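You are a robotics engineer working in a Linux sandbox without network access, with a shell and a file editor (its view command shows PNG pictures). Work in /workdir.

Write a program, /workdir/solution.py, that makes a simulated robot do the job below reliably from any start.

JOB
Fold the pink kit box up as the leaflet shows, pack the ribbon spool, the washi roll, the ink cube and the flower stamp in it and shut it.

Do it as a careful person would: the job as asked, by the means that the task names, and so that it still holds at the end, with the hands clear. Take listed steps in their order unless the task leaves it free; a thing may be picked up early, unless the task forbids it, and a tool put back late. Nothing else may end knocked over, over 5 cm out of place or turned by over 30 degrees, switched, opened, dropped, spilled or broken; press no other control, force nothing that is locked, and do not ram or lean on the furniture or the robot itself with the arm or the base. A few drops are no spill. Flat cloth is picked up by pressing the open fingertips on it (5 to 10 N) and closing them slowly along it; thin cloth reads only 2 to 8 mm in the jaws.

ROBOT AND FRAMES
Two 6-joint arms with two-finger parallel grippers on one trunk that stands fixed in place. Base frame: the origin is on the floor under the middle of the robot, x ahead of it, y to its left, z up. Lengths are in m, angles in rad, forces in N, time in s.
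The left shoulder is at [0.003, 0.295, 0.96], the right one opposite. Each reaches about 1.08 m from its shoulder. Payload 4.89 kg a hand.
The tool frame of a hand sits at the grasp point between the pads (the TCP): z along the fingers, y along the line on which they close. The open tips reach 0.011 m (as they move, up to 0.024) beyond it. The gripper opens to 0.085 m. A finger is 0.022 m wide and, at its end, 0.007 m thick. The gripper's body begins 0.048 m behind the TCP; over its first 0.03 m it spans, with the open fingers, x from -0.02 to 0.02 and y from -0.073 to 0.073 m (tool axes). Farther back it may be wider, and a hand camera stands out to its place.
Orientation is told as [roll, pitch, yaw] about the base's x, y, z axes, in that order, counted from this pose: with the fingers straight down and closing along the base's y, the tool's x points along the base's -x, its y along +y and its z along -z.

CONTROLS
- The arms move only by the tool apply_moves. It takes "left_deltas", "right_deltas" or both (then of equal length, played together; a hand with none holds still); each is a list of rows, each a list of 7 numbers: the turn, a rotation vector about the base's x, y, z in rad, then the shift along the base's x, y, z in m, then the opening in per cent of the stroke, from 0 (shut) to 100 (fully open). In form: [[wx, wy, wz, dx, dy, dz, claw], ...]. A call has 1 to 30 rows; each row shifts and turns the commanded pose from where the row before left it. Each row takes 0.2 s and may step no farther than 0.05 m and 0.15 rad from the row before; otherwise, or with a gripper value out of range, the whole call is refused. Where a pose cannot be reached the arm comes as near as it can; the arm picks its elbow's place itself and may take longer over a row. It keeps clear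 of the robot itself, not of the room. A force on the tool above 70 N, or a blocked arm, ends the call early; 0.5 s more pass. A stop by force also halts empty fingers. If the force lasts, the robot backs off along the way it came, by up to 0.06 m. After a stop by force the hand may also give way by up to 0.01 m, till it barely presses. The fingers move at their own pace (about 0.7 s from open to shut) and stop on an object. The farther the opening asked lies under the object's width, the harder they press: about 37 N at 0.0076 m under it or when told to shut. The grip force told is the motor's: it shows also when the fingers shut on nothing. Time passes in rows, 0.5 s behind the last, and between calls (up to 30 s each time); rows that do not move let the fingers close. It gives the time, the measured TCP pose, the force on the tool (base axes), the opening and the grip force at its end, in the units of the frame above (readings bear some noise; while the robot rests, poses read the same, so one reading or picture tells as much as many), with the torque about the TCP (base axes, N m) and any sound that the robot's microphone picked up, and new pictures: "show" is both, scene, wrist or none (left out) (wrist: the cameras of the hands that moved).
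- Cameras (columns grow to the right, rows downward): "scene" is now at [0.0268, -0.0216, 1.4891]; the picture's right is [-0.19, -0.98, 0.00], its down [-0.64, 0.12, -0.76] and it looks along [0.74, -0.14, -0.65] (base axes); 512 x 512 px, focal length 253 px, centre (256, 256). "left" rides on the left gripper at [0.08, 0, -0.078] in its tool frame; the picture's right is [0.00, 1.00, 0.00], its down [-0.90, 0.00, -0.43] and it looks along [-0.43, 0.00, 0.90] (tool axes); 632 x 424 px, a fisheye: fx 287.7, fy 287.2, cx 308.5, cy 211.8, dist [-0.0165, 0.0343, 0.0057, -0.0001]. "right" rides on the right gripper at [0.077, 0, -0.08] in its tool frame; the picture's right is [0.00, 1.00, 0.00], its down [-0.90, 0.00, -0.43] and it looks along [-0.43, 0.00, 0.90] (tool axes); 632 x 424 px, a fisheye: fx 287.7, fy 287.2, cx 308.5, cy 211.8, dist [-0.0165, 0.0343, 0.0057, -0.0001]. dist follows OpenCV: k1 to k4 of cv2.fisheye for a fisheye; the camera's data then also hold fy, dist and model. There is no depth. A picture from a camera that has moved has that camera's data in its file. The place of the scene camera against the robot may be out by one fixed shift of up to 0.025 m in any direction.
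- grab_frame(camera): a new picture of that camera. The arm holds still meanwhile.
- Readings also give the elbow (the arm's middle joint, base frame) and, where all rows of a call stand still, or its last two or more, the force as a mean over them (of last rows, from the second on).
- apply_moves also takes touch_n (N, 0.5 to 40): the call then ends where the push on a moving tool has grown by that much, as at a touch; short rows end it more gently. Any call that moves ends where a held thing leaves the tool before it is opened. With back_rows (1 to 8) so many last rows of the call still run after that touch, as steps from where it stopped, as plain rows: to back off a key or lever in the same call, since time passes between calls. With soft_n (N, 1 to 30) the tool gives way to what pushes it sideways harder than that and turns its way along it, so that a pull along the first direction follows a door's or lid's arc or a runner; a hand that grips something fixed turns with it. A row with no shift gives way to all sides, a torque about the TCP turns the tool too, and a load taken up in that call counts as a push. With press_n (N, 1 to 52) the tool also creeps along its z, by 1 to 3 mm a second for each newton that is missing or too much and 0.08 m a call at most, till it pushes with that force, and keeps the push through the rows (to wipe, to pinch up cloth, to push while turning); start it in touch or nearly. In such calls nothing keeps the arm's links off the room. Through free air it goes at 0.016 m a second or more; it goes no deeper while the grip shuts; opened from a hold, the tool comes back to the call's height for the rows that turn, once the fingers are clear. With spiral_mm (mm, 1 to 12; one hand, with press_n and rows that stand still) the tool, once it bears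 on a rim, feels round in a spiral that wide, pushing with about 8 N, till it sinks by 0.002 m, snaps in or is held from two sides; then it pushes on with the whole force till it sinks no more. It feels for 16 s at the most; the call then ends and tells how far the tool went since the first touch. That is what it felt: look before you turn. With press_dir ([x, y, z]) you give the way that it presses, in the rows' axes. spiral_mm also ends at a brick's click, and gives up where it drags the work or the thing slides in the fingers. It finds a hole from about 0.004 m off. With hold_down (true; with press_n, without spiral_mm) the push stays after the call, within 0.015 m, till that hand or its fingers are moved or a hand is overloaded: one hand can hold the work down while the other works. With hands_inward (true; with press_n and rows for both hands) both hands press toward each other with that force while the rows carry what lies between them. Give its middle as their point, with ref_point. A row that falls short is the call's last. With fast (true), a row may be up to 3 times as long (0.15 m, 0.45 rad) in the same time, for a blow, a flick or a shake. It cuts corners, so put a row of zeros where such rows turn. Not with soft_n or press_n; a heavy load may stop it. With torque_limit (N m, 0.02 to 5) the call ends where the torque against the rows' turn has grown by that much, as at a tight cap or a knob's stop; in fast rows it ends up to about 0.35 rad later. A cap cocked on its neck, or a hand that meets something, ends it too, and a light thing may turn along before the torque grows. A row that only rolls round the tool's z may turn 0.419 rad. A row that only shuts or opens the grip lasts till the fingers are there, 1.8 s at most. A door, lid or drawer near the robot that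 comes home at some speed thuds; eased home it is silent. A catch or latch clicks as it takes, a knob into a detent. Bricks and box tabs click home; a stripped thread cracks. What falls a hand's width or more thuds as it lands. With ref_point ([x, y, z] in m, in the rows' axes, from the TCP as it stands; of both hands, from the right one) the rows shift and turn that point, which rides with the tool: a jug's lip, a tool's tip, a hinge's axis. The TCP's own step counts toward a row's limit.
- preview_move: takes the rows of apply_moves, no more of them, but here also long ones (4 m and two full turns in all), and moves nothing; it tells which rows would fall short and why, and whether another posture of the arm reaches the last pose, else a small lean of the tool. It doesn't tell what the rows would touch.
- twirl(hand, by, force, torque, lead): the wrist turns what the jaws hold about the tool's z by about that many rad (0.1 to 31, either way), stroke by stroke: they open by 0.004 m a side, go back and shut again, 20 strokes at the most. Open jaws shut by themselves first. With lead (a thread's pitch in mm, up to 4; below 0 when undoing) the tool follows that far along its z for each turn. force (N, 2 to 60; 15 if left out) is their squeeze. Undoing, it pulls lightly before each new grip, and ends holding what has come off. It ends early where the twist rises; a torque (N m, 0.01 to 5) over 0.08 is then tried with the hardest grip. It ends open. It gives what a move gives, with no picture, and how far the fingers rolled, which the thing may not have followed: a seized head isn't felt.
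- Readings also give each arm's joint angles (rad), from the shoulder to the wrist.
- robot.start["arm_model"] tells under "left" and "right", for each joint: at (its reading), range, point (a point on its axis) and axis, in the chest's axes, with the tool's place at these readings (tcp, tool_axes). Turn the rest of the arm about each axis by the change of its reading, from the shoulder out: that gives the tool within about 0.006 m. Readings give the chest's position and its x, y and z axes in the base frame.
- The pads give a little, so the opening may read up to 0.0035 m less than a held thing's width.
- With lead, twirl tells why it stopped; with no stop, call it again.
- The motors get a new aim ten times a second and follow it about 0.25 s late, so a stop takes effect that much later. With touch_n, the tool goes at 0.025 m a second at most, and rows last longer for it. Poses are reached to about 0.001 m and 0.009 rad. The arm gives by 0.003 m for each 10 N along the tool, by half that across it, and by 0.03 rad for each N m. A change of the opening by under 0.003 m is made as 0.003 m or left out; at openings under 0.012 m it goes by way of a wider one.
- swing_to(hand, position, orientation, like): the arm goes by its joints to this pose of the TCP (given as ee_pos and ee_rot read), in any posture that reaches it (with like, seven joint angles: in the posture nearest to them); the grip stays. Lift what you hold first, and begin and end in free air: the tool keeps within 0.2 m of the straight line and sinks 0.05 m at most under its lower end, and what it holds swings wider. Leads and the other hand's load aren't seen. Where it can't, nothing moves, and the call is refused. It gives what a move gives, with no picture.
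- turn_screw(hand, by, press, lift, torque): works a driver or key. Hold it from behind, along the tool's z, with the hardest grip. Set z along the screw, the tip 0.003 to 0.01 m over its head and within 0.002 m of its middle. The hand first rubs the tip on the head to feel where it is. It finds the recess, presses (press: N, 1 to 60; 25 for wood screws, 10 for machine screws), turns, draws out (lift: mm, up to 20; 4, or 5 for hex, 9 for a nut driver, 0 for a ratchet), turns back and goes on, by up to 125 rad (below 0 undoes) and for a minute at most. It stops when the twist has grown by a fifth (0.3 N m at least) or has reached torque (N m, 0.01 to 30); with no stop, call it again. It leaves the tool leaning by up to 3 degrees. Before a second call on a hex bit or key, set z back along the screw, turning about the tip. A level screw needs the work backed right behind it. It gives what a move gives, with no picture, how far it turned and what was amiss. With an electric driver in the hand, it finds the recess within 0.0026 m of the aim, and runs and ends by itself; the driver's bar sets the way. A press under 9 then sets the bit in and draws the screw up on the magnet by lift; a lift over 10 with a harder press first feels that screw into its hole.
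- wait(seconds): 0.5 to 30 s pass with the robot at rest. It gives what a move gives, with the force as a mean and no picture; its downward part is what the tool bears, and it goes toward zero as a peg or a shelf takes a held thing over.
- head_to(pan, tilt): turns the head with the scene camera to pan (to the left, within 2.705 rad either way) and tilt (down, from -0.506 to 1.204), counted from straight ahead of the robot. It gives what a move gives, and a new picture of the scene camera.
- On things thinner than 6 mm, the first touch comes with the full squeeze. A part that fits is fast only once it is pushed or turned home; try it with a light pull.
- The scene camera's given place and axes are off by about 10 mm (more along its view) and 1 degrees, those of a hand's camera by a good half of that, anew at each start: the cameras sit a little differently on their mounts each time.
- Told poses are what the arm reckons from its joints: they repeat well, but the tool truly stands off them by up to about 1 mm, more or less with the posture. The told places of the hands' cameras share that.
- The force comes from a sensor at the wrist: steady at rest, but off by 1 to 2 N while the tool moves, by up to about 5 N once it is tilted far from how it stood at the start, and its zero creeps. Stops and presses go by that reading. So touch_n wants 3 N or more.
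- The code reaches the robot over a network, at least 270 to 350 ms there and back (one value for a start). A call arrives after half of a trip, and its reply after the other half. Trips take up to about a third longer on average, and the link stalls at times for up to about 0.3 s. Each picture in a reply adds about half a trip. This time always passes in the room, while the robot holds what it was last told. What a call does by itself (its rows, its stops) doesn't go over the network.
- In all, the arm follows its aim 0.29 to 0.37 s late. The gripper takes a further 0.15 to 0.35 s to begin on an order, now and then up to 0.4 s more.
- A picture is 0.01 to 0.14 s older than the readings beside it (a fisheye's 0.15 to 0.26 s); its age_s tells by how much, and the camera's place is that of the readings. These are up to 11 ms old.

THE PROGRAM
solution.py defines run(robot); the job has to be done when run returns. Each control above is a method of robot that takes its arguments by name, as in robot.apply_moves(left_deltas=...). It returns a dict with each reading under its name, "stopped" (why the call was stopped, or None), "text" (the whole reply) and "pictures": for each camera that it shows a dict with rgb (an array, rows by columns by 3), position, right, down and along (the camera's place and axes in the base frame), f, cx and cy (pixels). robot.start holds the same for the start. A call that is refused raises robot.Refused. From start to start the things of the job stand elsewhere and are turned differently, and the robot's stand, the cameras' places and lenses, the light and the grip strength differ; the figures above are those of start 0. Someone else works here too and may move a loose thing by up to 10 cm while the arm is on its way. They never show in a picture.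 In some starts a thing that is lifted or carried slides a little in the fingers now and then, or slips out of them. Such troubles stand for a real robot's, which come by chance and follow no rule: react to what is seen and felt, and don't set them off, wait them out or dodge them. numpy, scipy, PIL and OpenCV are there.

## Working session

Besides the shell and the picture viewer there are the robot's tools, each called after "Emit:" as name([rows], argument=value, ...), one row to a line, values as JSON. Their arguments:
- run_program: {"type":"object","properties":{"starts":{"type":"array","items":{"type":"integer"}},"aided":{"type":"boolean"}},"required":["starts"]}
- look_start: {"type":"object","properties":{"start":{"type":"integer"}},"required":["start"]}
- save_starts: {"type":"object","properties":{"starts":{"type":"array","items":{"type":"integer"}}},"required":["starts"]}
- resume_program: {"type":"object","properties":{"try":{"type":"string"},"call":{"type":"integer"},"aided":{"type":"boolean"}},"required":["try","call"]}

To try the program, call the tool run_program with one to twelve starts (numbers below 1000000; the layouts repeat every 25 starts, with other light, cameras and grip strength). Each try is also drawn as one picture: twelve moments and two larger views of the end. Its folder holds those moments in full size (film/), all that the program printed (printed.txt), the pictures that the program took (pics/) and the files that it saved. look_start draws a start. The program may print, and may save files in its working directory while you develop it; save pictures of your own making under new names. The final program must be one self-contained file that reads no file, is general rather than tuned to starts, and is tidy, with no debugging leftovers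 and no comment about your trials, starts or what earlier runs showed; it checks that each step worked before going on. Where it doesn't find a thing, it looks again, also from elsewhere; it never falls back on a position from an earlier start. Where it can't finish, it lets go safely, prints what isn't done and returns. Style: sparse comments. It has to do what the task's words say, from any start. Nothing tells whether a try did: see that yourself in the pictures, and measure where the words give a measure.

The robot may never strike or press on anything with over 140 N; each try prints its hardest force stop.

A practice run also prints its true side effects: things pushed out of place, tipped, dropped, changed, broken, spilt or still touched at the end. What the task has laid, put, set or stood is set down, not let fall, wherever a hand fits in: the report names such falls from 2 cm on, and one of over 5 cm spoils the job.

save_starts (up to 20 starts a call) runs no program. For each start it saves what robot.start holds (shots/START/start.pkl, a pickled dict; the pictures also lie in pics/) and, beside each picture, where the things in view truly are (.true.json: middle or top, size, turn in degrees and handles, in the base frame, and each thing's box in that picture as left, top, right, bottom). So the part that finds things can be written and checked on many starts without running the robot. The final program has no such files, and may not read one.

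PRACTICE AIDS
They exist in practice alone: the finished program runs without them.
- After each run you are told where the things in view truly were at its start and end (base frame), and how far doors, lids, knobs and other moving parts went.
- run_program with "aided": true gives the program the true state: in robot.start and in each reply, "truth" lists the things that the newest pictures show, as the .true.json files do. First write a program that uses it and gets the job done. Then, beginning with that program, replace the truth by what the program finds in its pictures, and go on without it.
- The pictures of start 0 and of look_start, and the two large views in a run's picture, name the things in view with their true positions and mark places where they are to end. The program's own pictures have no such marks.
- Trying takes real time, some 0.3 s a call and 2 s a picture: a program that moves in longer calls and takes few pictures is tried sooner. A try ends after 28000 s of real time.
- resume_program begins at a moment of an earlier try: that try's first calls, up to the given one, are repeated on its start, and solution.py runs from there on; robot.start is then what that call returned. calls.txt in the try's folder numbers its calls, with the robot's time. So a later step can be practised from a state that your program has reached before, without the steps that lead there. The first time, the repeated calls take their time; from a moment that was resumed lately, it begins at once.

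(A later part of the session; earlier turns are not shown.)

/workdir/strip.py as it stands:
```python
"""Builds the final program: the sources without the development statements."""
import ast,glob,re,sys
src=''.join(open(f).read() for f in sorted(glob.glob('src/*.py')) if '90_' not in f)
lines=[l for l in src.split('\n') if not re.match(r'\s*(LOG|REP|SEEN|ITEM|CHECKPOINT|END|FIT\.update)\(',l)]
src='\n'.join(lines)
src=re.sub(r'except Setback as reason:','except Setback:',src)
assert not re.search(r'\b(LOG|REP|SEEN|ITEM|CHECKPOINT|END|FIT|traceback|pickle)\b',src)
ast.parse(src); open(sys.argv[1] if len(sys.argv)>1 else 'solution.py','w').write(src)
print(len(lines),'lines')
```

```bash
cd /workdir; python3 strip.py /tmp/final.py; wc -l /tmp/final.py src/*.py; awk 'length>120 {print FILENAME": "FNR": "length}' /tmp/final.py | wc -l; cat src/35_steps.py
```

```text
1704 lines
  1703 /tmp/final.py
   138 src/10_kin.py
   129 src/20_card.py
   195 src/25_vision.py
    74 src/27_table.py
    44 src/28_goods.py
   170 src/30_motion.py
   342 src/35_steps.py
   158 src/37_pack.py
   496 src/40_job.py
    71 src/90_dev.py
  3520 total
35


# ---------------------------------------------------------------- the folds (poses in the box's frame)

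# `path` samples the working hand's way; `footing` has to lie on the table.
Work = collections.namedtuple("Work", "cost path footing data")
Hold = collections.namedtuple("Hold", "room key path footing")
MIDDLE = (0, 0, 0)
WALL_TOP = (0, -63.3, 51)
FENCE = "fence"
# Once its back crease is made, the open box rests either on its lid or on its base.
ON_LID, UPRIGHT = {"base": 44, "back": 0}, {"base": 0, "back": 42}


def ring(degrees):
    return np.cos(rad(degrees)), np.sin(rad(degrees))


def finger_yaw(direction, finger):
    """The tool yaw that puts this finger (-1, 1) on the side of the given direction."""
    return np.arctan2(-finger * direction[0], finger * direction[1])


def tip_pose(point, yaw, lean=(0, 0), width=0.0, finger=0):
    """Tool pose with the tip of one finger (-1, 1), or the middle between both, at a point (mm)."""
    axes = attitude(yaw, lean)
    return (np.asarray(point, float) - axes @ [0, finger * width / 2, tip_depth(width)]) * MM, axes, width


def hinged(pose, name, folds):
    """The pose as it is carried along with a panel when the creases are folded."""
    rotation, shift = panel_frames(folds)[name]
    return rotation @ pose[0] + shift * MM, rotation @ pose[1], pose[2]


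def on_panel(name, folds, point):
    rotation, shift = panel_frames(folds)[name]
    return rotation @ point + shift


def edge_pose(crease, out, finger, reach, height):
    """One finger outside a panel, the tip of its pad `reach` out from the crease and `height` up."""
    return tip_pose(crease + out * reach + Z * height, finger_yaw(out, finger), 0.09 * out[:2], 60.0, finger)


def lift_edge(job, hand, at, length, force, angle, curl=0.0):
    """Presses a pad against the edge of a flat panel and takes the panel up by friction."""
    arms, start = job.arms, at(length + 6, 0)
    job.travel(hand, job.box.put(at(length + 6, 5)))
    touched = job.go(hand, [at(length + 6, -4)], pace=0.7, touch_n=3)
    level = (arms.measured(hand)[0] - job.box.put(start)[0])[2] / MM - 0.6
    REP(job, hand, 'touch %.1f' % level)
    if not touched:
        raise Setback("the finger did not find the table")
    out = unit(job.box.way(at(1, 0)[0] - at(0, 0)[0]))
    free, reach, push = arms.force(hand) @ out, length, 0.0
    for _ in range(5):
        reach -= min(5.0, (force - push) / 2.2)
        job.go(hand, [at(reach, level)], pace=3)
        push = arms.force(hand) @ out - free
        REP(job, hand, 'in')
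        if push > force - 1.5:
            break
    radius, arc = length - force / 2.2, []
    for a in np.degrees(np.r_[np.arange(1.7, 30, 1.7), np.arange(32, rad(angle) * radius, 3.5)] / radius):
        (c, s), chord = ring(a), radius - curl * a / angle
        arc.append(at(reach - radius + chord * c, level + (chord + 1) * s))
    job.go(hand, arc, pace=9)
    REP(job, hand, 'arc')


class Step:
    """A piece of the job: ways to work it, spots to hold the card at meanwhile, and the folds that it leaves.

    `sweeps` are folds passed on the way; `mishaps` are those in which a failed attempt may end, the unfolded first.
    """
    spots, sweeps, mishaps, result, scenery = [], [], [], {}, []
    focus, attempts, follows = MIDDLE, 5, None

    def card(self):
        return np.unique(np.vstack([Box(MIDDLE, 0, folds).balls() for folds in self.scenery]).round(4), axis=0)

    def holds(self):
        """Ways to stand the shut fingers on the spots, the roomiest first."""
        card, holds = self.card(), []
        for spot in [(*spot, CARD) for spot in self.spots]:
            near = card[np.linalg.norm(card[:, :3] / MM - spot, axis=1) > 25]
            for key in itertools.product(rad(range(0, 360, 30)), (0.3, 0.42, 0.55, 0.8), rad([0, 180, 40, -40, 140, -140])):
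                bearing, size, twist = key
                lean = heading(bearing)
                middle = spot + 11 * abs(np.cos(twist)) * (Z * np.sin(size) - lean * np.cos(size))
                pose = tip_pose(middle + 2 * Z, bearing + twist, size * lean[:2])
                balls = tool_balls(*pose)
                far = balls[np.linalg.norm(balls[:, :3] - pose[0], axis=1) > 0.06]
                room = min((far[:, 2] - far[:, 3]).min() - 0.015, gap(balls, near) - 0.002)
                if room > 0:
                    holds.append(Hold(room, (spot, key), [pose, shifted(pose, 0.05 * Z)], spot))
        return sorted(holds, key=lambda hold: -hold.room)

    def is_done(self, job, view):
        return self.result.items() <= job.box.folds.items()

    def is_undone(self, job):
        return any(mishap.items() <= job.box.folds.items() for mishap in self.mishaps[:1])


class Crease(Step):
    """Folds a flat panel right over, so that it springs back to `rest`."""

    def __init__(self, label, name, length, stations, spots, peak, rest):
        self.label, self.name, self.length, self.spots, self.peak = label, name, length, spots, peak
        self.result, self.mishaps = {name: rest}, [{name: a} for a in (0, 25, 50)]
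        self.sweeps = [{name: a} for a in (130, 170)]
        _, (x, y), out, _ = PANELS[name]
        self.works, self.focus = [], (0, np.mean(spots, axis=0)[1], 0)
        for finger, (rank, station) in itertools.product((-1, 1), enumerate(stations)):
            point = np.array([x, y, 0.0]) + np.abs(np.cross(out, Z)) * station
            at = functools.partial(edge_pose, point, out, finger)
            path = [at(length + 6, 0), at(length + 6, 70), at(0, 45), at(-0.6 * length, 4), at(-0.6 * length, 70)]
            self.works.append(Work(0.001 * rank, path, point + out * (length + 10), at))

    def perform(self, job, hand, at):
        radius = 0.6 * self.length
        lift_edge(job, hand, at, self.length, 12, 65)
        job.go(hand, [at(radius * c + HALF * s, HALF + radius * s - HALF * c)
                      for c, s in map(ring, np.linspace(90, self.peak, 5))], pace=8)
        REP(job, hand, 'over')
        job.arms.call("wait", seconds=6.5)
        back = [at((radius + 3) * c + 4 * s, 4 + (radius + 3) * s) for c, s in map(ring, np.linspace(self.peak - 10, 80, 4))]
        job.go(hand, back + [at(22, 36), at(22, 62)], pace=15)


class Ear(Step):
    """Takes an ear between the jaws as in a fork and turns it round its crease."""
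    spots, peak = [(0, 100), (0, 150), (0, 200), (0, -100), (0, -140)], 152

    def __init__(self, kind, side):
        self.label, self.side, self.end = f"turn a {kind} in", side, -1 if kind == "front ear" else 1
        self.result, self.mishaps = {(kind, side): 86}, [{(kind, side): a} for a in (0, 45)]
        self.sweeps = [{(kind, side): a} for a in (45, 135)]
        self.works = [Work(0.0, [self.ready(yaw, 24), self.ready(yaw, 65)]
                           + [self.fork(yaw, a) for a in np.linspace(0, self.peak, 8)], MIDDLE, yaw) for yaw in rad([90, 270])]

    def fork(self, yaw, angle, width=6.0, height=24.0, outward=0.0):
        c, s = ring(angle)
        point = (self.side * (81.6 + outward - 38 * s), self.end * (63.4 + 38 * c), height)
        return tip_pose(point, yaw + self.side * self.end * rad(angle), width=width)

    def ready(self, yaw, height):
        return self.fork(yaw, 0, 44.0, height, 6.0)

    def perform(self, job, hand, yaw):
        at = functools.partial(self.fork, yaw)
        job.travel(hand, job.box.put(self.ready(yaw, 65)))
        job.go(hand, [self.ready(yaw, 24)] + [at(0)] * 5, pace=25)
        job.go(hand, [at(a) for a in np.linspace(7, self.peak, 23)])
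        REP(job, hand, 'peak')
        job.arms.call("wait", seconds=5)
        job.go(hand, [at(a) for a in np.linspace(self.peak, 90, 10)] + [at(88, 22.0)] * 3 + [at(88, 22.0, 75)], pace=25)


class LiftFront(Step):
    """Takes the front wall off the table by its edge, so that a finger fits behind it."""
    label, spots, length = "lift the front wall", [(0, 45), (0, 25), (0, 10), (0, 0)], 102.4
    result, mishaps = {"front": 30, "top": 23, "inner": 1}, [{"front": 0, "top": 0, "inner": 0}]
    sweeps = [{"front": 60, "top": 45}]

    def __init__(self):
        self.works = []
        for finger in (-1, 1):
            at = functools.partial(edge_pose, -66.6 * Y, -Y, finger)
            self.works.append(Work(0.0, [at(self.length + 6, 0), at(50, 80), at(-8, 84), at(95, 95)], (0, -179, 0), at))

    def perform(self, job, hand, at):
        lift_edge(job, hand, at, self.length, 9.5, 60, curl=9)
        job.go(hand, [at(25, 86), at(-8, 84)], pace=10)
        job.go(hand, [at(40, 80), at(95, 62), at(95, 95)], pace=20)


class RollFront(Step):
    """Sweeps the front wall up, rolls its upper half over the ears and presses the tabs home."""
    label, spots = "roll the front wall over and lock its tabs", LiftFront.spots
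    result = {"front": 90, "top": 90, "inner": 90, ("side", -1): 89, ("side", 1): 89, ("front ear", -1): 90, ("front ear", 1): 90}
    mishaps = [dict(zip(("front", "top", "inner"), folds))
               for folds in ((0, 0, 0), (30, 23, 1), (52, 30, 3), (52, 56, 7), (52, 56, 50), (32, 56, 40))]
    sweeps = [{"top": a, "inner": a} for a in (20, 45, 65)]

    def __init__(self):
        self.clicks = 0
        self.works = [Work(0.0, [self.astride(finger, *a) for a in ((-180, 15, 0), (-150, 50, 0), (-78, 78, 0), (-41, 58, 46.0), (-41, 14))], MIDDLE, finger)
                      for finger in (-1, 1)]

    @staticmethod
    def astride(finger, y, z, width=32.0):
        """The inner finger's pad at y and z."""
        return tip_pose((0, y, z), finger_yaw(Y, finger), width=width, finger=finger)

    def perform(self, job, hand, finger):
        at = functools.partial(self.astride, finger)

        def middle(z, width=0.0):
            return at(WALL_TOP[1] + width / 2, z, width)

        job.travel(hand, job.box.put(at(-180, 15, 0)))
        # A single fingertip curls when its back is pushed, so the jaws stay shut till the panel lies level.
        job.go(hand, [at(y, z, 0) for y, z in ((-150, 50), (-125, 68), (-100, 76), (-78, 78))], pace=10)
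        job.go(hand, [at(y, z, 0) for y, z in ((-62, 75), (-50, 68), (-41, 58))], pace=5)
        for width in (10.0, 20.0, 32.0, 46.0):
            job.go(hand, [at(-41, 58, width)] * 3)
        REP(job, hand, 'open', True)
        jammed = job.go(hand, [at(-41, 36, 46.0)], pace=5, touch_n=15)
        REP(job, hand, 'astride', True)
        if not jammed:
            job.go(hand, [at(-41, 36, 39.0)] * 3 + [at(-41, 36)] * 3)
        if jammed or job.go(hand, [at(y, z) for y, z in ((-41, 25), (-38, 10), (-38, 4.5))], pace=5, touch_n=15):
            REP(job, hand, 'jam', True)
            raise Setback("the inner wall does not go down")
        REP(job, hand, 'down')
        job.arms.clicks = 0
        # The inner wall rides up on its tabs, so the jaws rise with it as they shut.
        for z, width in ((4.5, 26.0), (5.5, 20.0), (6.5, 15.0)):
            job.go(hand, [at(-68.5 + width, z, width)] * 3)
        for z in (7.5, 9, 10.5, 12):
            job.go(hand, [middle(z)] * 3)
            REP(job, hand, 'pinch', True)
            if job.arms.opening(hand) < 11:
                break
        job.go(hand, [middle(z, 24.0)] * 4 + [middle(60, 24.0)] + [middle(60)] * 4 + [middle(53)], pace=15)
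        job.go(hand, [middle(35)], pace=3)
        REP(job, hand, 'pressed')
        job.go(hand, [middle(75)], pace=10)
        self.clicks = job.arms.clicks

    def is_done(self, job, view):
        return self.clicks > 0 and super().is_done(job, view)


class Rock(Step):
    """Pinches a side wall and swings the tray about the back crease, through the given tilts."""
    focus = (0, 100, 0)

    def __init__(self, label, tilts, result, mishaps):
        self.label, self.tilts, self.result, self.mishaps = label, tilts, result, mishaps
        self.works = []
        for grip in itertools.product((-1, 1), rad([90, 270]), (-0.85, -0.7, -0.55, -0.35)):
            if abs(grip[2] + rad(max(tilts))) < 1.05:
                path = [self.pinch(grip, tilts[0], 26.0, 50)] + [self.pinch(grip, a, 26.0) for a in self.swing(15)]
                self.works.append(Work(0.0, path + [self.pinch(grip, tilts[-1], 26.0, 50)], (0, 66.6, 0), grip))

    def swing(self, pitch):
        return np.concatenate([np.linspace(a, b, abs(b - a) // pitch + 2) for a, b in itertools.pairwise(self.tilts)])

    @staticmethod
    def pinch(grip, tilt, width=0.0, away=0.0):
        side, yaw, slant = grip
        pose = tip_pose((82 * side, 12, 26), yaw, (0, slant))
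        return hinged(backed(pose, away * MM, width), "base", {"base": tilt})

    def perform(self, job, hand, grip):
        at, first, last = functools.partial(self.pinch, grip), self.tilts[0], self.tilts[-1]
        job.clear_for(hand)
        job.travel(hand, job.box.put(at(first, 26.0, 50)))
        job.confirm(hand, 6.0)
        job.go(hand, [at(first, 26.0)] + [at(first)] * 6, pace=20)
        REP(job, hand, 'pinched', True)
        for a, b in itertools.pairwise(self.tilts):
            for c, d in itertools.pairwise(np.linspace(a, b, 4)):
                job.go(hand, [at(tilt) for tilt in np.linspace(c, d, int(abs(d - c) // 4 + 2))[1:]])
                REP(job, hand, 'tilt %.0f' % d, True)
            if b != last:
                job.arms.call("wait", seconds=9)
        job.go(hand, [at(last, 26.0)] * 4 + [at(last, 26.0, 55)], pace=20)
        REP(job, hand, 'let go', True)


class Shut(Step):
    """Sweeps the lid over from behind, tucks the flap in with the other hand and presses the lid home."""
    label = "tuck the flap in and shut the lid"
    result = {"back": 88, "lid": 92, "flap": 88, ("back ear", -1): 90, ("back ear", 1): 90}
    mishaps = ([{"back": 44, "lid": 0, "flap": 74}] + [{"back": 51, "lid": a, "flap": 74} for a in (13, 28, 42, 55)]
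               + [{"back": 86, "lid": a, "flap": 85} for a in (70, 80)])
    sweeps = [{"back": 89, "lid": a} for a in (0, 30, 50)]
    sweep = ((37, 0, 108), (48, 3, 108), (58, 12, 108), (68, 18, 104), (78, 24, 98), (85, 30, 92), (89, 38, 82), (89, 47, 73), (90, 55), (90, 62))
    fence_corner = np.array([0, -68.5, 38])

    def __init__(self):
        self.works = [Work(0.0, [self.astride(finger, *a) for a in self.sweep + ((90, 90),)], MIDDLE, finger) for finger in (-1, 1)]

    def holds(self):
        """Ways to stand the open fingers against the outside of the front wall."""
        front = Y * np.cos(0.6) + Z * np.sin(0.6)
        poses = [tip_pose(self.fence_corner - 11 * front, yaw, (0, -0.6), 85.0) for yaw in rad([90, 270])]
        return [Hold(0.02, (FENCE, i), [pose, backed(pose, 0.03), self.tuck(pose, 62, 60)], MIDDLE) for i, pose in enumerate(poses)]

    def tuck(self, fence, lid, flap, down=26.0):
        corner = on_panel("flap", {"back": 89.5, "lid": lid, "flap": flap}, [0, 237.6 + down, 0])
        return shifted(fence, (corner - self.fence_corner) * MM)

    @staticmethod
    def astride(finger, back, lid, reach=None):
        """One open finger on the lid; without `reach` the other one stands against the back wall."""
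        c, s = ring(back + lid - 90)
        slant = min(rad(180 - back - lid) + np.arcsin((16.6 * s - 1.9 * c + HALF) / 85), rad(46))
        if reach is None:
            return tip_pose((0, 68.5, 33), finger_yaw(-Y, finger), (0, slant), 85.0, -finger)
        thickness = max(0.0, 7 * np.cos(slant + rad(back + lid - 90)))
        point = on_panel("lid", {"back": back, "lid": lid}, [0, 114.7 + reach, -thickness])
        return tip_pose(point, finger_yaw(-Y, finger), (0, slant), 85.0, finger)

    def perform(self, job, hand, finger):
        arms, other, fence = job.arms, job.holder, job.hold.path[0]
        at, tuck = functools.partial(self.astride, finger), functools.partial(self.tuck, fence)
        way = [at(*a) for a in self.sweep]
        job.travel(hand, job.box.put(shifted(way[0], 0.02 * Y)))
        job.go(hand, way, pace=10)
        REP(job, hand, 'swept', True)
        free = arms.force(hand)

        def check():
            REP(job, hand, 'shutting')
            if np.linalg.norm(arms.force(hand) - free) > 10:
                job.release()
                job.go(hand, way[:3:-1], pace=12)
                raise Setback("the lid met the rim of the box")

        job.go(other, [shifted(fence, (8 * Z - 32 * Y) * MM), shifted(tuck(62, 63), -0.016 * Y)], pace=12)
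        job.go(other, [tuck(62, a) for a in np.linspace(63, 104, 5)], pace=6)
        REP(job, other, 'tucked', True)
        for lid, flap, down in ((66, 104, 26), (70, 103, 23), (75, 101, 14)):
            arms.move_both({hand: job.box.put(at(90, lid)), other: job.box.put(tuck(lid, flap, down))})
            check()
        job.go(hand, [at(90, 77.5)])
        check()
        job.release()
        job.go(hand, [at(90, 84)], pace=3)
        check()
        job.go(hand, [at(90, 90), at(90, 94)], pace=3)
        REP(job, hand, 'shut', True)
        arms.call("wait", seconds=5)
        job.go(hand, [shifted(at(90, 90), (z * Z + 4 * Y) * MM) for z in (8, 25, 60)], pace=10)
```

```bash
cd /workdir; cat strip.py; cat ed.py; cat src/40_job.py
```

```text
"""Builds the final program: the sources without the development statements."""
import ast,glob,re,sys
src=''.join(open(f).read() for f in sorted(glob.glob('src/*.py')) if '90_' not in f)
lines=[l for l in src.split('\n') if not re.match(r'\s*(LOG|REP|SEEN|ITEM|CHECKPOINT|END|FIT\.update)\(',l)]
src='\n'.join(lines)
src=re.sub(r'except Setback as reason:','except Setback:',src)
assert not re.search(r'\b(LOG|REP|SEEN|ITEM|CHECKPOINT|END|FIT|traceback|pickle)\b',src)
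ast.parse(src); open(sys.argv[1] if len(sys.argv)>1 else 'solution.py','w').write(src)
print(len(lines),'lines')
def sub(f,*pairs):
    s=open(f).read()
    for a,b in zip(pairs[::2],pairs[1::2]):
        assert s.count(a)==1,(f,a,s.count(a))
        s=s.replace(a,b)
    open(f,'w').write(s)


# ---------------------------------------------------------------- the job

LEVEL = 0.74  # first guess of the table's height
CAMERA, SIGHT = np.array([0.08, 0.0, -0.08]), unit([-0.2, 0.0, 0.98])
Plan = collections.namedtuple("Plan", "room hand work hold")


class Job:
    def __init__(self, robot):
        self.arms = Arms(robot)
        self.mounts = {name: np.zeros(6) for name in MOUNT_PLAY}
        self.tints = dict.fromkeys(MOUNT_PLAY, 1.0)
        self.stages = job_stages()
        self.box = self.table = self.holder = self.hold = None
        self.items, self.wary, self.outcomes = [], True, [{}]

    # -- getting about

    def clearance(self):
        card = np.unique(np.vstack([self.box.folded(folds).balls() for folds in self.outcomes]).round(4), axis=0)

        def room(balls):
            if self.table is None:
                return gap(balls, card)
            return min(gap(balls, card), self.table.room(balls))

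        return room

    def cross(self, hand, goal, margin):
        """Takes a hand through free air to the goal; tells whether there was a way."""
        way = self.arms.route(hand, goal, self.clearance(), self.box.place[2], margin)
        if way:
            stopped = self.arms.move(hand, way)
            self.arms.aim[hand] = self.arms.measured(hand)[:2] + (goal[2],)
            if stopped:
                raise Setback(stopped)
        return bool(way)

    def parking(self, hand):
        """A pose well to the side of the box."""
        for angle in rad(range(15, 50, 5)):
            way = turn(Z, angle * np.sign(shoulder(hand)[1])) @ -towards_arm(hand, self.box.place)
            point = (shoulder(hand) + 0.46 * way) * [1, 1, 0] + self.box.place * Z
            if np.linalg.norm(point - self.box.place) > 0.3:
                break
        _, axes, width = self.arms.aim[hand]
        poses = [(point + 0.23 * Z, attitude(yaw_and_lean(axes)[0] + a), width) for a in (0, 0.6, -0.6)]
        return max(poses, key=lambda pose: min(ease(hand, pose), 0.02))

    def parked(self, hand):
        return body_balls(hand, *self.parking(hand))

    def park(self, hand):
        goal = self.parking(hand)
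        return np.linalg.norm(goal[0] - self.arms.aim[hand][0]) < 0.03 or self.cross(hand, goal, 0.0)

    def clear_for(self, hand):
        """Parks the other hand, if need be after this one."""
        if not (self.park(OTHER[hand]) or self.park(hand) and self.park(OTHER[hand])):
            raise Setback(f"the {OTHER[hand]} hand cannot get out of the way")

    def travel(self, hand, goal):
        """Like cross, but parks the hands that stand in the way."""
        if self.cross(hand, goal, 0.0 if self.holder else 0.025):
            return
        for idle in (OTHER[hand], hand, OTHER[hand]):
            if idle != self.holder and self.park(idle) and self.cross(hand, goal, 0.0):
                return
        raise Setback(f"no free way for the {hand} hand")

    def go(self, hand, poses, **options):
        """Runs a hand through poses of the box's frame; tells whether it ended at a touch."""
        stopped = self.arms.move(hand, [self.box.put(pose) for pose in poses], **options)
        if stopped and "touch_n" not in options:
            raise Setback(stopped)
        return bool(stopped)

    def back_off(self):
        """Sets down and lets go whatever the hands have, and draws them back from the table."""
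        arms = self.arms
        for hand in sorted(HANDS, key=lambda hand: hand == self.holder):
            if len(arms.load[hand]) and arms.holds(hand):
                arms.move(hand, [shifted(arms.aim[hand], (self.box.place - arms.aim[hand][0]) * Z)], pace=5, touch_n=3)
            arms.load[hand] = NOTHING
            pose = shifted(arms.aim[hand], 0.0, min(arms.aim[hand][2] + 12, 85.0))
            if hand == self.holder:
                self.release()
            elif self.box and pose[0][2] < self.box.place[2] + 0.13:
                exits = [backed(pose, 0.06), shifted(pose, 0.05 * Z), shifted(pose, 0.05 * Z + 0.02 * towards_arm(hand, pose[0]))]
                arms.move(hand, [pose] * 3 + [max(exits, key=lambda exit: min(ease(hand, exit), 0.0))], pace=15)

    # -- looking

    def picture(self, camera):
        return View(camera, self.arms.call("grab_frame", camera=camera)["pictures"][camera], self.mounts, self.tints[camera])

    def vantage(self, hand, target, distance, yaw=None, lean=0.0):
        """The cost and pose of a view of the target from above, as near to this yaw and lean as can be."""
        yaw = yaw_and_lean(self.arms.aim[hand][1])[0] if yaw is None else yaw
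        clearance, other = self.clearance(), OTHER[hand]
        other = self.arms.balls(other) if self.holder else self.parked(other)
        choices = itertools.product(rad(range(-180, 180, 20)), np.arange(0, 0.8, 0.15), (0.0, -0.8, 0.8))
        for cost, spin, size, aside in sorted((0.3 * abs(a) + abs(b - lean) + 0.2 * abs(c), a, b, c) for a, b, c in choices):
            axes = attitude(yaw + spin, size * (turn(Z, aside) @ towards_arm(hand, target))[:2])
            pose = target - axes @ (CAMERA + distance * SIGHT), axes, 0.0
            if ease(hand, pose) > 0.01:
                balls = body_balls(hand, *pose)
                if clearance(balls) > 0.015 and gap(balls, other) > 0.02:
                    return cost, pose
        return np.inf, None

    def look(self, target, hand=None, distance=0.28, yaw=None, lean=0.0):
        """A picture of the target from a free hand, the given one unless the other has a much better view."""
        views = [(*self.vantage(free, target, distance, yaw, lean), free) for free in HANDS if free != self.holder]
        cost, pose, hand = min(views, key=lambda view: view[0] - 0.7 * (view[2] == hand))
        if pose is None and self.holder:
            self.release()
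            return self.look(target, hand, distance, yaw, lean)
        if pose is None:
            raise Setback("no hand can bring its camera there")
        self.travel(hand, pose)
        return self.picture(hand)

    def find_blank(self):
        for pan in (None, 0.0, 0.6, -0.6):
            if pan is not None:
                for hand in HANDS:
                    self.park(hand)
                self.arms.call("head_to", pan=pan, tilt=0.75)
            view = self.picture("scene")
            ahead = 0.8 * unit(view.axes[:, 2] * [1, 1, 0]) + LEVEL * Z
            score, self.box = search_box(view, Box(ahead, 0), rad(range(0, 360, 6)), 0.55, 0.008)
            if score > 0.05:
                return
        raise Setback("the pink blank is not in sight")

    def feel_level(self, hand):
        spot = self.box.place + 0.05 * towards_arm(hand, self.box.place)
        pose = tip_pose(spot / MM + CARD * Z, yaw_and_lean(self.arms.aim[hand][1])[0])
        self.travel(hand, shifted(pose, 0.02 * Z))
        self.arms.move(hand, [shifted(pose, 0.008 * Z)], pace=3, touch_n=3) or self.arms.move(
            hand, [shifted(pose, -0.015 * Z)], pace=0.8, touch_n=3)
        self.box.place[2] += (self.arms.measured(hand)[0] - pose[0])[2]
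        self.arms.move(hand, [shifted(pose, 0.05 * Z)])

    def survey(self):
        """Finds the blank, calibrates the cameras on it, maps the table and finds the goods."""
        self.find_blank()
        hands = sorted(HANDS, key=lambda hand: -np.linalg.norm(self.box.place - shoulder(hand)))
        middle, views = self.box.world(50 * Y), []
        aside = 0.11 * np.cross(Z, unit(middle * [1, 1, 0]))
        for hand in hands:
            self.park(OTHER[hand])
            ahead = -towards_arm(hand, middle)
            for spin, step, lean in ((-90, 1, 0.0), (0, -1, 0.45), (90, -1, 0.0), (170, 1, 0.3)):
                _, pose = self.vantage(hand, middle + step * aside, 0.32, math.atan2(ahead[1], ahead[0]) + rad(spin), lean)
                if pose:
                    self.travel(hand, pose)
                    views.append(self.picture(hand))
        if {view.name for view in views} != set(HANDS):
            raise Failed("the blank lies out of reach")
        _, box = search_box(views[0], self.box, self.box.yaw + rad(np.arange(-9, 10, 1.5)), 0.06, 0.004)
        self.box, _ = fit_box(views, box, (14, 8, 4), level=0.02, calibrate=True)
        SEEN(self, 'survey0', self.box, [round(discord(view, self.box), 2) for view in views])
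        if max(discord(view, self.box) for view in views) > 0.25:
            raise Setback("the pictures of the blank do not agree")
        self.feel_level(hands[1])
        self.park(hands[1])
        views.append(self.picture("scene"))
        for name in self.tints:
            self.tints[name] *= np.median([card_tint(view, self.box) for view in views if view.name == name])
        views = [View(view.name, view.picture, self.mounts, self.tints[view.name]) for view in views]
        self.box, _ = fit_box(views, self.box, (8, 4, 3), calibrate=True)
        self.table = Table(views, self.box)
        SEEN(self, 'survey', self.box, round(self.table.front, 3), round(self.table.back, 3), round(self.table.end, 3), np.round(list(self.tints.values()), 2))
        self.items = []
        for good in GOODS:
            near = self.box.place + (TRAY_FLOOR + good.height * MM) * Z
            sightings = [spot_good(view, good, near, 0.6, self.table.spans) for view in views]
            self.items.append(Item(good, max(sightings, key=lambda sighting: sighting[0])[1]))

    def locate(self, view, strict):
        """Takes the box's place and the last step's outcome from a picture; if `strict`, it must tell done from undone."""
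        box, choices = self.box, self.outcomes + ([UPRIGHT] if self.box.folds.get("base") else [])
        for search in (False, True):
            if search:
                yaws = self.box.yaw + rad(range(-60, 61, 3))
                box = max((search_box(view, self.box.folded(choice), yaws, 0.15) for choice in choices), key=lambda found: found[0])[1]
            for _ in range(2):
                likely = likeliest_folds(view, self.box.moved(box.place, box.yaw), choices)
                believed = self.box.folded(likely[0])
                box, doubt = fit_box([view], believed.moved(box.place, box.yaw))
            SEEN(self, 'locate %s' % view.name, box, 'doubt %.1f discord %.2f' % (doubt, discord(view, box)), FIT['faults'])
            if doubt < 2.2 and discord(view, box) < 0.15:
                if strict and len(likely) > 1 and likely[:2] == choices[:2]:
                    break
                self.box, self.outcomes = believed.moved(box.place, box.yaw), [{}]
                return True
        return False

    def inspect(self, focus, hand=None):
        """Looks at the box, from elsewhere again if need be; gives the picture."""
        for distance, yaw in ((0.28, None), (0.33, self.box.yaw), (0.33, self.box.yaw + np.pi / 2), (0.4, None)):
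            view = self.look(self.box.world(focus), hand, distance, yaw)
            if self.locate(view, strict=distance < 0.4):
                return view
            self.release()
            self.park(OTHER[view.name])
            hand = None
        raise Failed("the box cannot be made out in the pictures")

    def confirm(self, hand, play=4.0):
        """Makes sure by a picture from close by that the box has stayed where it was."""
        if self.wary:
            view = self.picture(hand)
            box, doubt = fit_box([view], self.box, shift=0.005)
            SEEN(self, 'confirm %s' % hand, box, 'doubt %.1f apart %.1f discord %.2f' % (doubt, box.apart(self.box), discord(view, box)))
            if box.apart(self.box) > play + doubt or discord(view, box) > 0.35:
                raise Setback("the box has been moved")

    def sight(self, view, item, span):
        """Updates the item's place from a picture, if it shows the item within `span` of it."""
        for _ in range(2):
            score, top = spot_good(view, item.good, item.top, span, self.table.spans)
            if score < item.good.least:
                LOG('   not seen', item.good.name, round(score, 2))
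                return False
            inside = np.all(abs(self.box.local(top)[:2]) < [82, 67])
            floor = CARD * MM if inside else TRAY_FLOOR * (self.table.distance(top[None])[0] < 0)
            item.top, span = np.r_[top[:2], self.box.place[2] + floor + item.good.height * MM], 0.02
        if not item.good.round:
            item.top, item.yaw = square_up(view, item.good, item.top)
        ITEM(self, item, score)
        item.seen = True
        return True

    def find(self, item):
        """Looks for an item where it was last seen, from two sides, then all along the table."""
        middle = self.box.place + (self.table.back / 2 - self.table.depth(self.box.place)) * self.table.inward
        places = [item.top] * 2 + [middle + self.table.along * step for step in (0, -0.2, -0.4, 0.2, 0.4)]
        for place, lean in zip(places, itertools.cycle((0.0, 0.45))):
            item.top = np.r_[place[:2], item.top[2]]
            if self.table.spans(item.top[None])[0]:
                view = self.look(item.top, distance=0.26, lean=lean)
                if self.sight(view, item, 0.25):
                    if np.linalg.norm((item.top - place)[:2]) > 0.06:
                        view = self.look(item.top, view.name, 0.26)
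                    for other in self.items:
                        if np.linalg.norm(other.top - item.top) < 0.15:
                            self.sight(view, other, 0.06)
                    return
        raise Failed(f"the {item.good.name} is not to be found")

    def bare_spots(self):
        """Free spots of the table round the box, the nearest first."""
        spots = np.array([self.box.place + radius * heading(bearing)
                          for radius in (0.17, 0.21, 0.25, 0.3) for bearing in rad(range(0, 360, 20))])
        card = self.box.world(self.box.points() * [1, 1, 0])
        return spots[(self.table.distance(spots) > 0.05) & (self.table.depth(spots) > 0.06) & (cdist(spots, card).min(1) > 0.07)]

    # -- planning

    def ways(self, step, box, margin):
        """The step's works that a hand reaches with the box at this place."""
        for work, hand in itertools.product(step.works, HANDS):
            if self.table.depth(box.world(work.footing)) > 0.008 + margin:
                path = [box.put(pose) for pose in work.path]
                room = path_ease(hand, path, margin)
                if room > 0:
                    yield room, hand, work, path

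    def choose(self, step, box, margin=0.003, quick=False):
        """The best pairing of a work with a hold for the other hand; any that will do if `quick`."""
        @functools.cache
        def stand(hand, index):
            hold = step.holds[index]
            path = [box.put(pose) for pose in hold.path]
            room = path_ease(hand, path, margin) if self.table.depth(box.world(hold.footing)) > 0.015 + margin else -1.0
            balls = body_balls(hand, *path[0]) if room > 0 else None
            return min(room, hold.room, self.table.room(balls) - margin) if room > 0 else room, balls

        best = Plan(-1.0, None, None, None)
        ways = sorted(self.ways(step, box, margin), key=lambda way: way[2].cost - way[0])
        for room, hand, work, path in ways[:6] if quick else ways:
            swept = np.vstack([body_balls(hand, *pose) for pose in path])
            room = min(room, self.table.room(swept) - margin)
            if room > 0 and not step.holds and gap(swept, self.parked(OTHER[hand])) > 0.012 + margin:
                return Plan(room, hand, work, None)
            for index, hold in enumerate(step.holds if room > 0 else []):
                kept = self.holder == OTHER[hand] and hold.key == self.hold.key
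                cost = work.cost + (0.0 if kept else 0.005)
                if min(room, hold.room) - cost > best.room:
                    own, balls = stand(OTHER[hand], index)
                    if own > 0 and min(room, own) - cost > best.room:
                        least = min(room, own, gap(balls, swept) - 0.006)
                        if least > 0 and least - cost > best.room:
                            best = Plan(least - cost, hand, work, hold)
                            if quick:
                                return best
        return best if best.hand else None

    def foresee(self, possible):
        """How many of the coming steps pass the test, before a stage is held up."""
        count = 0
        for stage in self.stages:
            passed = sum(bool(possible(step)) for step in stage)
            count += passed
            if passed < len(stage):
                break
        return count

    def haul_grips(self):
        for side, yaw, slant in itertools.product((-1, 1), rad([90, 270]), (0.0, -0.3, 0.3, -0.55, 0.55, -0.85)):
            fold = self.box.folds.get(("side", side), 0)
            if fold > 60:
                pose = tip_pose((81.6 * side, -20 * slant, 24), yaw, (0, slant))
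                pose = hinged(pose, ("side", side), {**self.box.folds, ("side", side): fold - 90 - 2 * (fold < 85)})
                if gap(tool_balls(*pose[:2], 26), self.box.folded({("side", side): 0}).moved(MIDDLE, 0).balls()) > 0.003:
                    yield pose

    def way_out(self, footprint):
        """The places through which the box is first drawn straight away from whatever may lie on it."""
        def room(box):
            return self.table.distance(box.world(footprint)).min() if self.table.depth(box.place) > 0.05 else -1.0

        ways = [[self.box.moved(self.box.place + far * heading(bearing), self.box.yaw) for far in np.linspace(0, 0.045, 7)]
                for bearing in rad(range(0, 360, 10))]
        way = max(ways, key=lambda way: room(way[-1]))
        return way if room(self.box) < 0.015 and room(way[-1]) > 0.03 else [self.box]

    def haul_way(self, way_out, goal, grips, footprint):
        """A hand, its grip on a standing side and the places through which it can slide the box to the goal."""
        *before, start = way_out
        spin = wrap(goal.yaw - start.yaw)
        shares = np.linspace(0, 1, int(np.linalg.norm(goal.place - start.place) / 0.012 + abs(spin) / 0.06) + 8)
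        need = min(0.025 if before else 0.012, self.table.distance(start.world(footprint)).min() - 0.003)
        for bow, sway, lead in itertools.product((0.0, 0.04, 0.08), (0.0, 0.06, -0.06), (0.0, 0.3, -0.3)):
            places = []
            for share in shares:
                swell = np.sin(np.pi * share)
                place = start.place + (share + lead * swell) * (goal.place - start.place)
                places.append(Box(place + swell * (sway * self.table.along - bow * self.table.inward), start.yaw + (share - lead * swell) * spin))
            if all(self.table.depth(box.place) > 0.05 and self.table.distance(box.world(footprint)).min() >= need for box in places):
                places = before + places
                options = [(path_ease(hand, [box.put(grip) for box in places], 0.003) - 0.005 * np.linalg.norm(yaw_and_lean(grip[1])[1]), hand, grip)
                           for hand in HANDS for grip in grips]
                for room, hand, grip in sorted(options, key=lambda option: -option[0]):
                    if room > -0.5 and min(self.table.room(body_balls(hand, *box.put(grip))) for box in places) > 0.005:
                        return hand, grip, places

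    def better_place(self):
        """The haul to a place where as many of the coming steps as possible can be done."""
        table, footprint, grips = self.table, self.box.points()[::2] * [1, 1, 0], list(self.haul_grips())
        edge = self.box.place - table.depth(self.box.place) * table.inward
        square = math.atan2(table.inward[1], table.inward[0])
        goals, way_out = [], self.way_out(footprint)
        corner, away = footprint[table.distance(self.box.world(footprint)).argmin()], way_out[-1].place - self.box.place
        for depth, step, spin, half in itertools.product((0.095, 0.115, 0.135, 0.155, 0.18, 0.21), np.arange(-0.3, 0.31, 0.03),
                                                         rad([0, -12, 12, -25, 25, -40, 40]), (0, np.pi)):
            goal = self.box.moved(edge + depth * table.inward + step * table.along, square + spin + half)
            if goal.apart(self.box) > 10 and table.distance(goal.world(footprint)).min() > 0.015:
                hope = self.foresee(lambda step: next(self.ways(step, goal, 0.01), None))
                cost = max(np.linalg.norm(goal.place - shoulder(hand)) for hand in HANDS) + 0.1 * (abs(spin) + abs(step))
                cost += 0.04 * abs(wrap(goal.yaw - self.box.yaw)) - 5 * away @ unit(goal.world(corner) - self.box.world(corner))
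                goals.append((hope, cost, goal))
        best, most, trials = None, 0, 0
        for hope, _, goal in sorted(goals, key=lambda entry: (-entry[0], entry[1])):
            if hope <= most or trials > 80:
                break
            way = self.haul_way(way_out, goal, grips, footprint)
            trials += bool(way)
            count = way and self.foresee(lambda step: self.choose(step, goal, 0.008, quick=True))
            if way and count > most:
                best, most = way, count
        LOG('haul', len(way_out), round(table.distance(self.box.world(footprint)).min(), 3), round(table.distance(way_out[-1].world(footprint)).min(), 3), len(goals), 'goals', trials, 'trials', most, 'of', sum(map(len, self.stages)), best and (best[0], best[2][-1].place.round(3), round(np.degrees(wrap(best[2][-1].yaw))), round(np.degrees(best[2][-1].yaw - self.box.yaw))))
        return best

    # -- working

    def reposition(self):
        """Slides the box by a standing side to where the hands can get at it."""
        self.release()
        way = self.better_place()
        if way is None:
            raise Failed("the hands cannot get at the box")
        hand, grip, places = way
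        self.clear_for(hand)
        self.travel(hand, self.box.put(backed(grip, 0.05, 26.0)))
        self.confirm(hand, 7.0)
        self.go(hand, [shifted(grip, 0.0, 26.0)] + [grip] * 6, pace=20)
        REP(self, hand, 'pinched', True)
        self.arms.move(hand, [box.put(shifted(grip, 0.003 * Z)) for box in places] + [places[-1].put(grip)], pace=15, carrying=True)
        REP(self, hand, 'hauled', True)
        pose = shifted(self.arms.aim[hand], 0.0, 26.0)
        reached = min(places, key=lambda box: np.linalg.norm(box.put(grip)[0] - pose[0]) + 0.1 * angle_between(box.put(grip), pose))
        self.box = self.box.moved(reached.place, reached.yaw)
        self.arms.move(hand, [pose] * 4 + [backed(pose, 0.055)], pace=20)
        self.inspect(40 * Y, hand)

    def press_way(self, hand):
        """Down and a little towards the arm, whose give would otherwise drive the tips outward."""
        return unit(-Z - 0.2 * -towards_arm(hand, self.arms.aim[hand][0]))

    def take_hold(self, hand, hold):
        if self.holder == hand and hold.key == self.hold.key:
            return
        self.release()
        pose, hover = hold.path[:2]
        self.travel(hand, self.box.put(hover))
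        self.confirm(hand)
        if hold.key[0] == FENCE:
            self.go(hand, [pose], pace=10)
        else:
            self.go(hand, [shifted(pose, 0.004 * Z)], pace=25)
            self.arms.move(hand, [self.arms.aim[hand]] * 8, press_n=28, hold_down=True, press_dir=self.press_way(hand).tolist())
        self.holder, self.hold = hand, hold
        REP(self, hand, 'hold')
        if hold.key[0] != FENCE and self.arms.force(hand)[2] < 15:
            raise Setback("the card is not held down")
        self.confirm(hand)

    def release(self):
        hand, self.holder = self.holder, None
        if hand and self.hold.key[0] == FENCE:
            self.arms.move(hand, [backed(self.arms.aim[hand], 0.04)], pace=10)
        elif hand:
            self.arms.move(hand, [shifted(self.arms.aim[hand], -0.028 * self.press_way(hand))], pace=14)
            self.arms.aim[hand] = self.arms.measured(hand)[:2] + (0.0,)

    def attempt(self, step, plan):
        """Works one step and looks at what came of it."""
        LOG('== t%.0f' % self.arms.state['time'], step.label, plan.hand, round(plan.room, 4), plan.hold and (plan.hold.key[0], np.round(plan.hold.key[1], 2)))
        before, begun = self.box, False
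        try:
            if plan.hold:
                self.take_hold(OTHER[plan.hand], plan.hold)
            else:
                self.release()
            begun = True
            step.perform(self, plan.hand, plan.work.data)
        except Setback as reason:
            LOG('SETBACK', reason)
            self.back_off()
        self.outcomes = [step.result] + step.mishaps if begun else [{}]
        view = self.inspect(step.focus, plan.hand)
        self.wary = begun or self.box.apart(before) > 2.5
        return begun and step.is_done(self, view)

    def work(self):
        tries = collections.Counter()
        while self.stages:
            CHECKPOINT(self)
            earlier = self.stages[0][0].follows
            if earlier.is_undone(self):
                self.stages.insert(0, [earlier])
            plans = ((step, self.choose(step, self.box)) for step in self.stages[0])
            step, plan = next((pair for pair in plans if pair[1]), (None, None))
            tries[step] += 1
            if tries[step] > (step.attempts if step else 8):
                raise Failed("it went wrong time and again")
            try:
                if step is None:
                    self.reposition()
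                elif self.attempt(step, plan):
                    self.stages[0].remove(step)
                    self.stages = [stage for stage in self.stages if stage]
            except Setback as reason:
                LOG('SETBACK outer', reason)
                self.back_off()
                self.wary = False
                self.inspect(40 * Y)


def run(robot):
    job = Job(robot)
    try:
        for remaining in (2, 1, 0):
            try:
                job.survey()
                break
            except Setback as reason:
                LOG('SETBACK survey', reason)
                if not remaining:
                    raise
                job.back_off()
        job.work()
    except (Failed, Setback, robot.Refused) as reason:
        LOG(traceback.format_exc())
        print(f"Stopped: {reason}. Not done: " + "; ".join(step.label for stage in job.stages for step in stage) + ".")
    with contextlib.suppress(Setback, robot.Refused):
        job.back_off()
        for hand in HANDS:
            job.park(hand)
    END(job)
```

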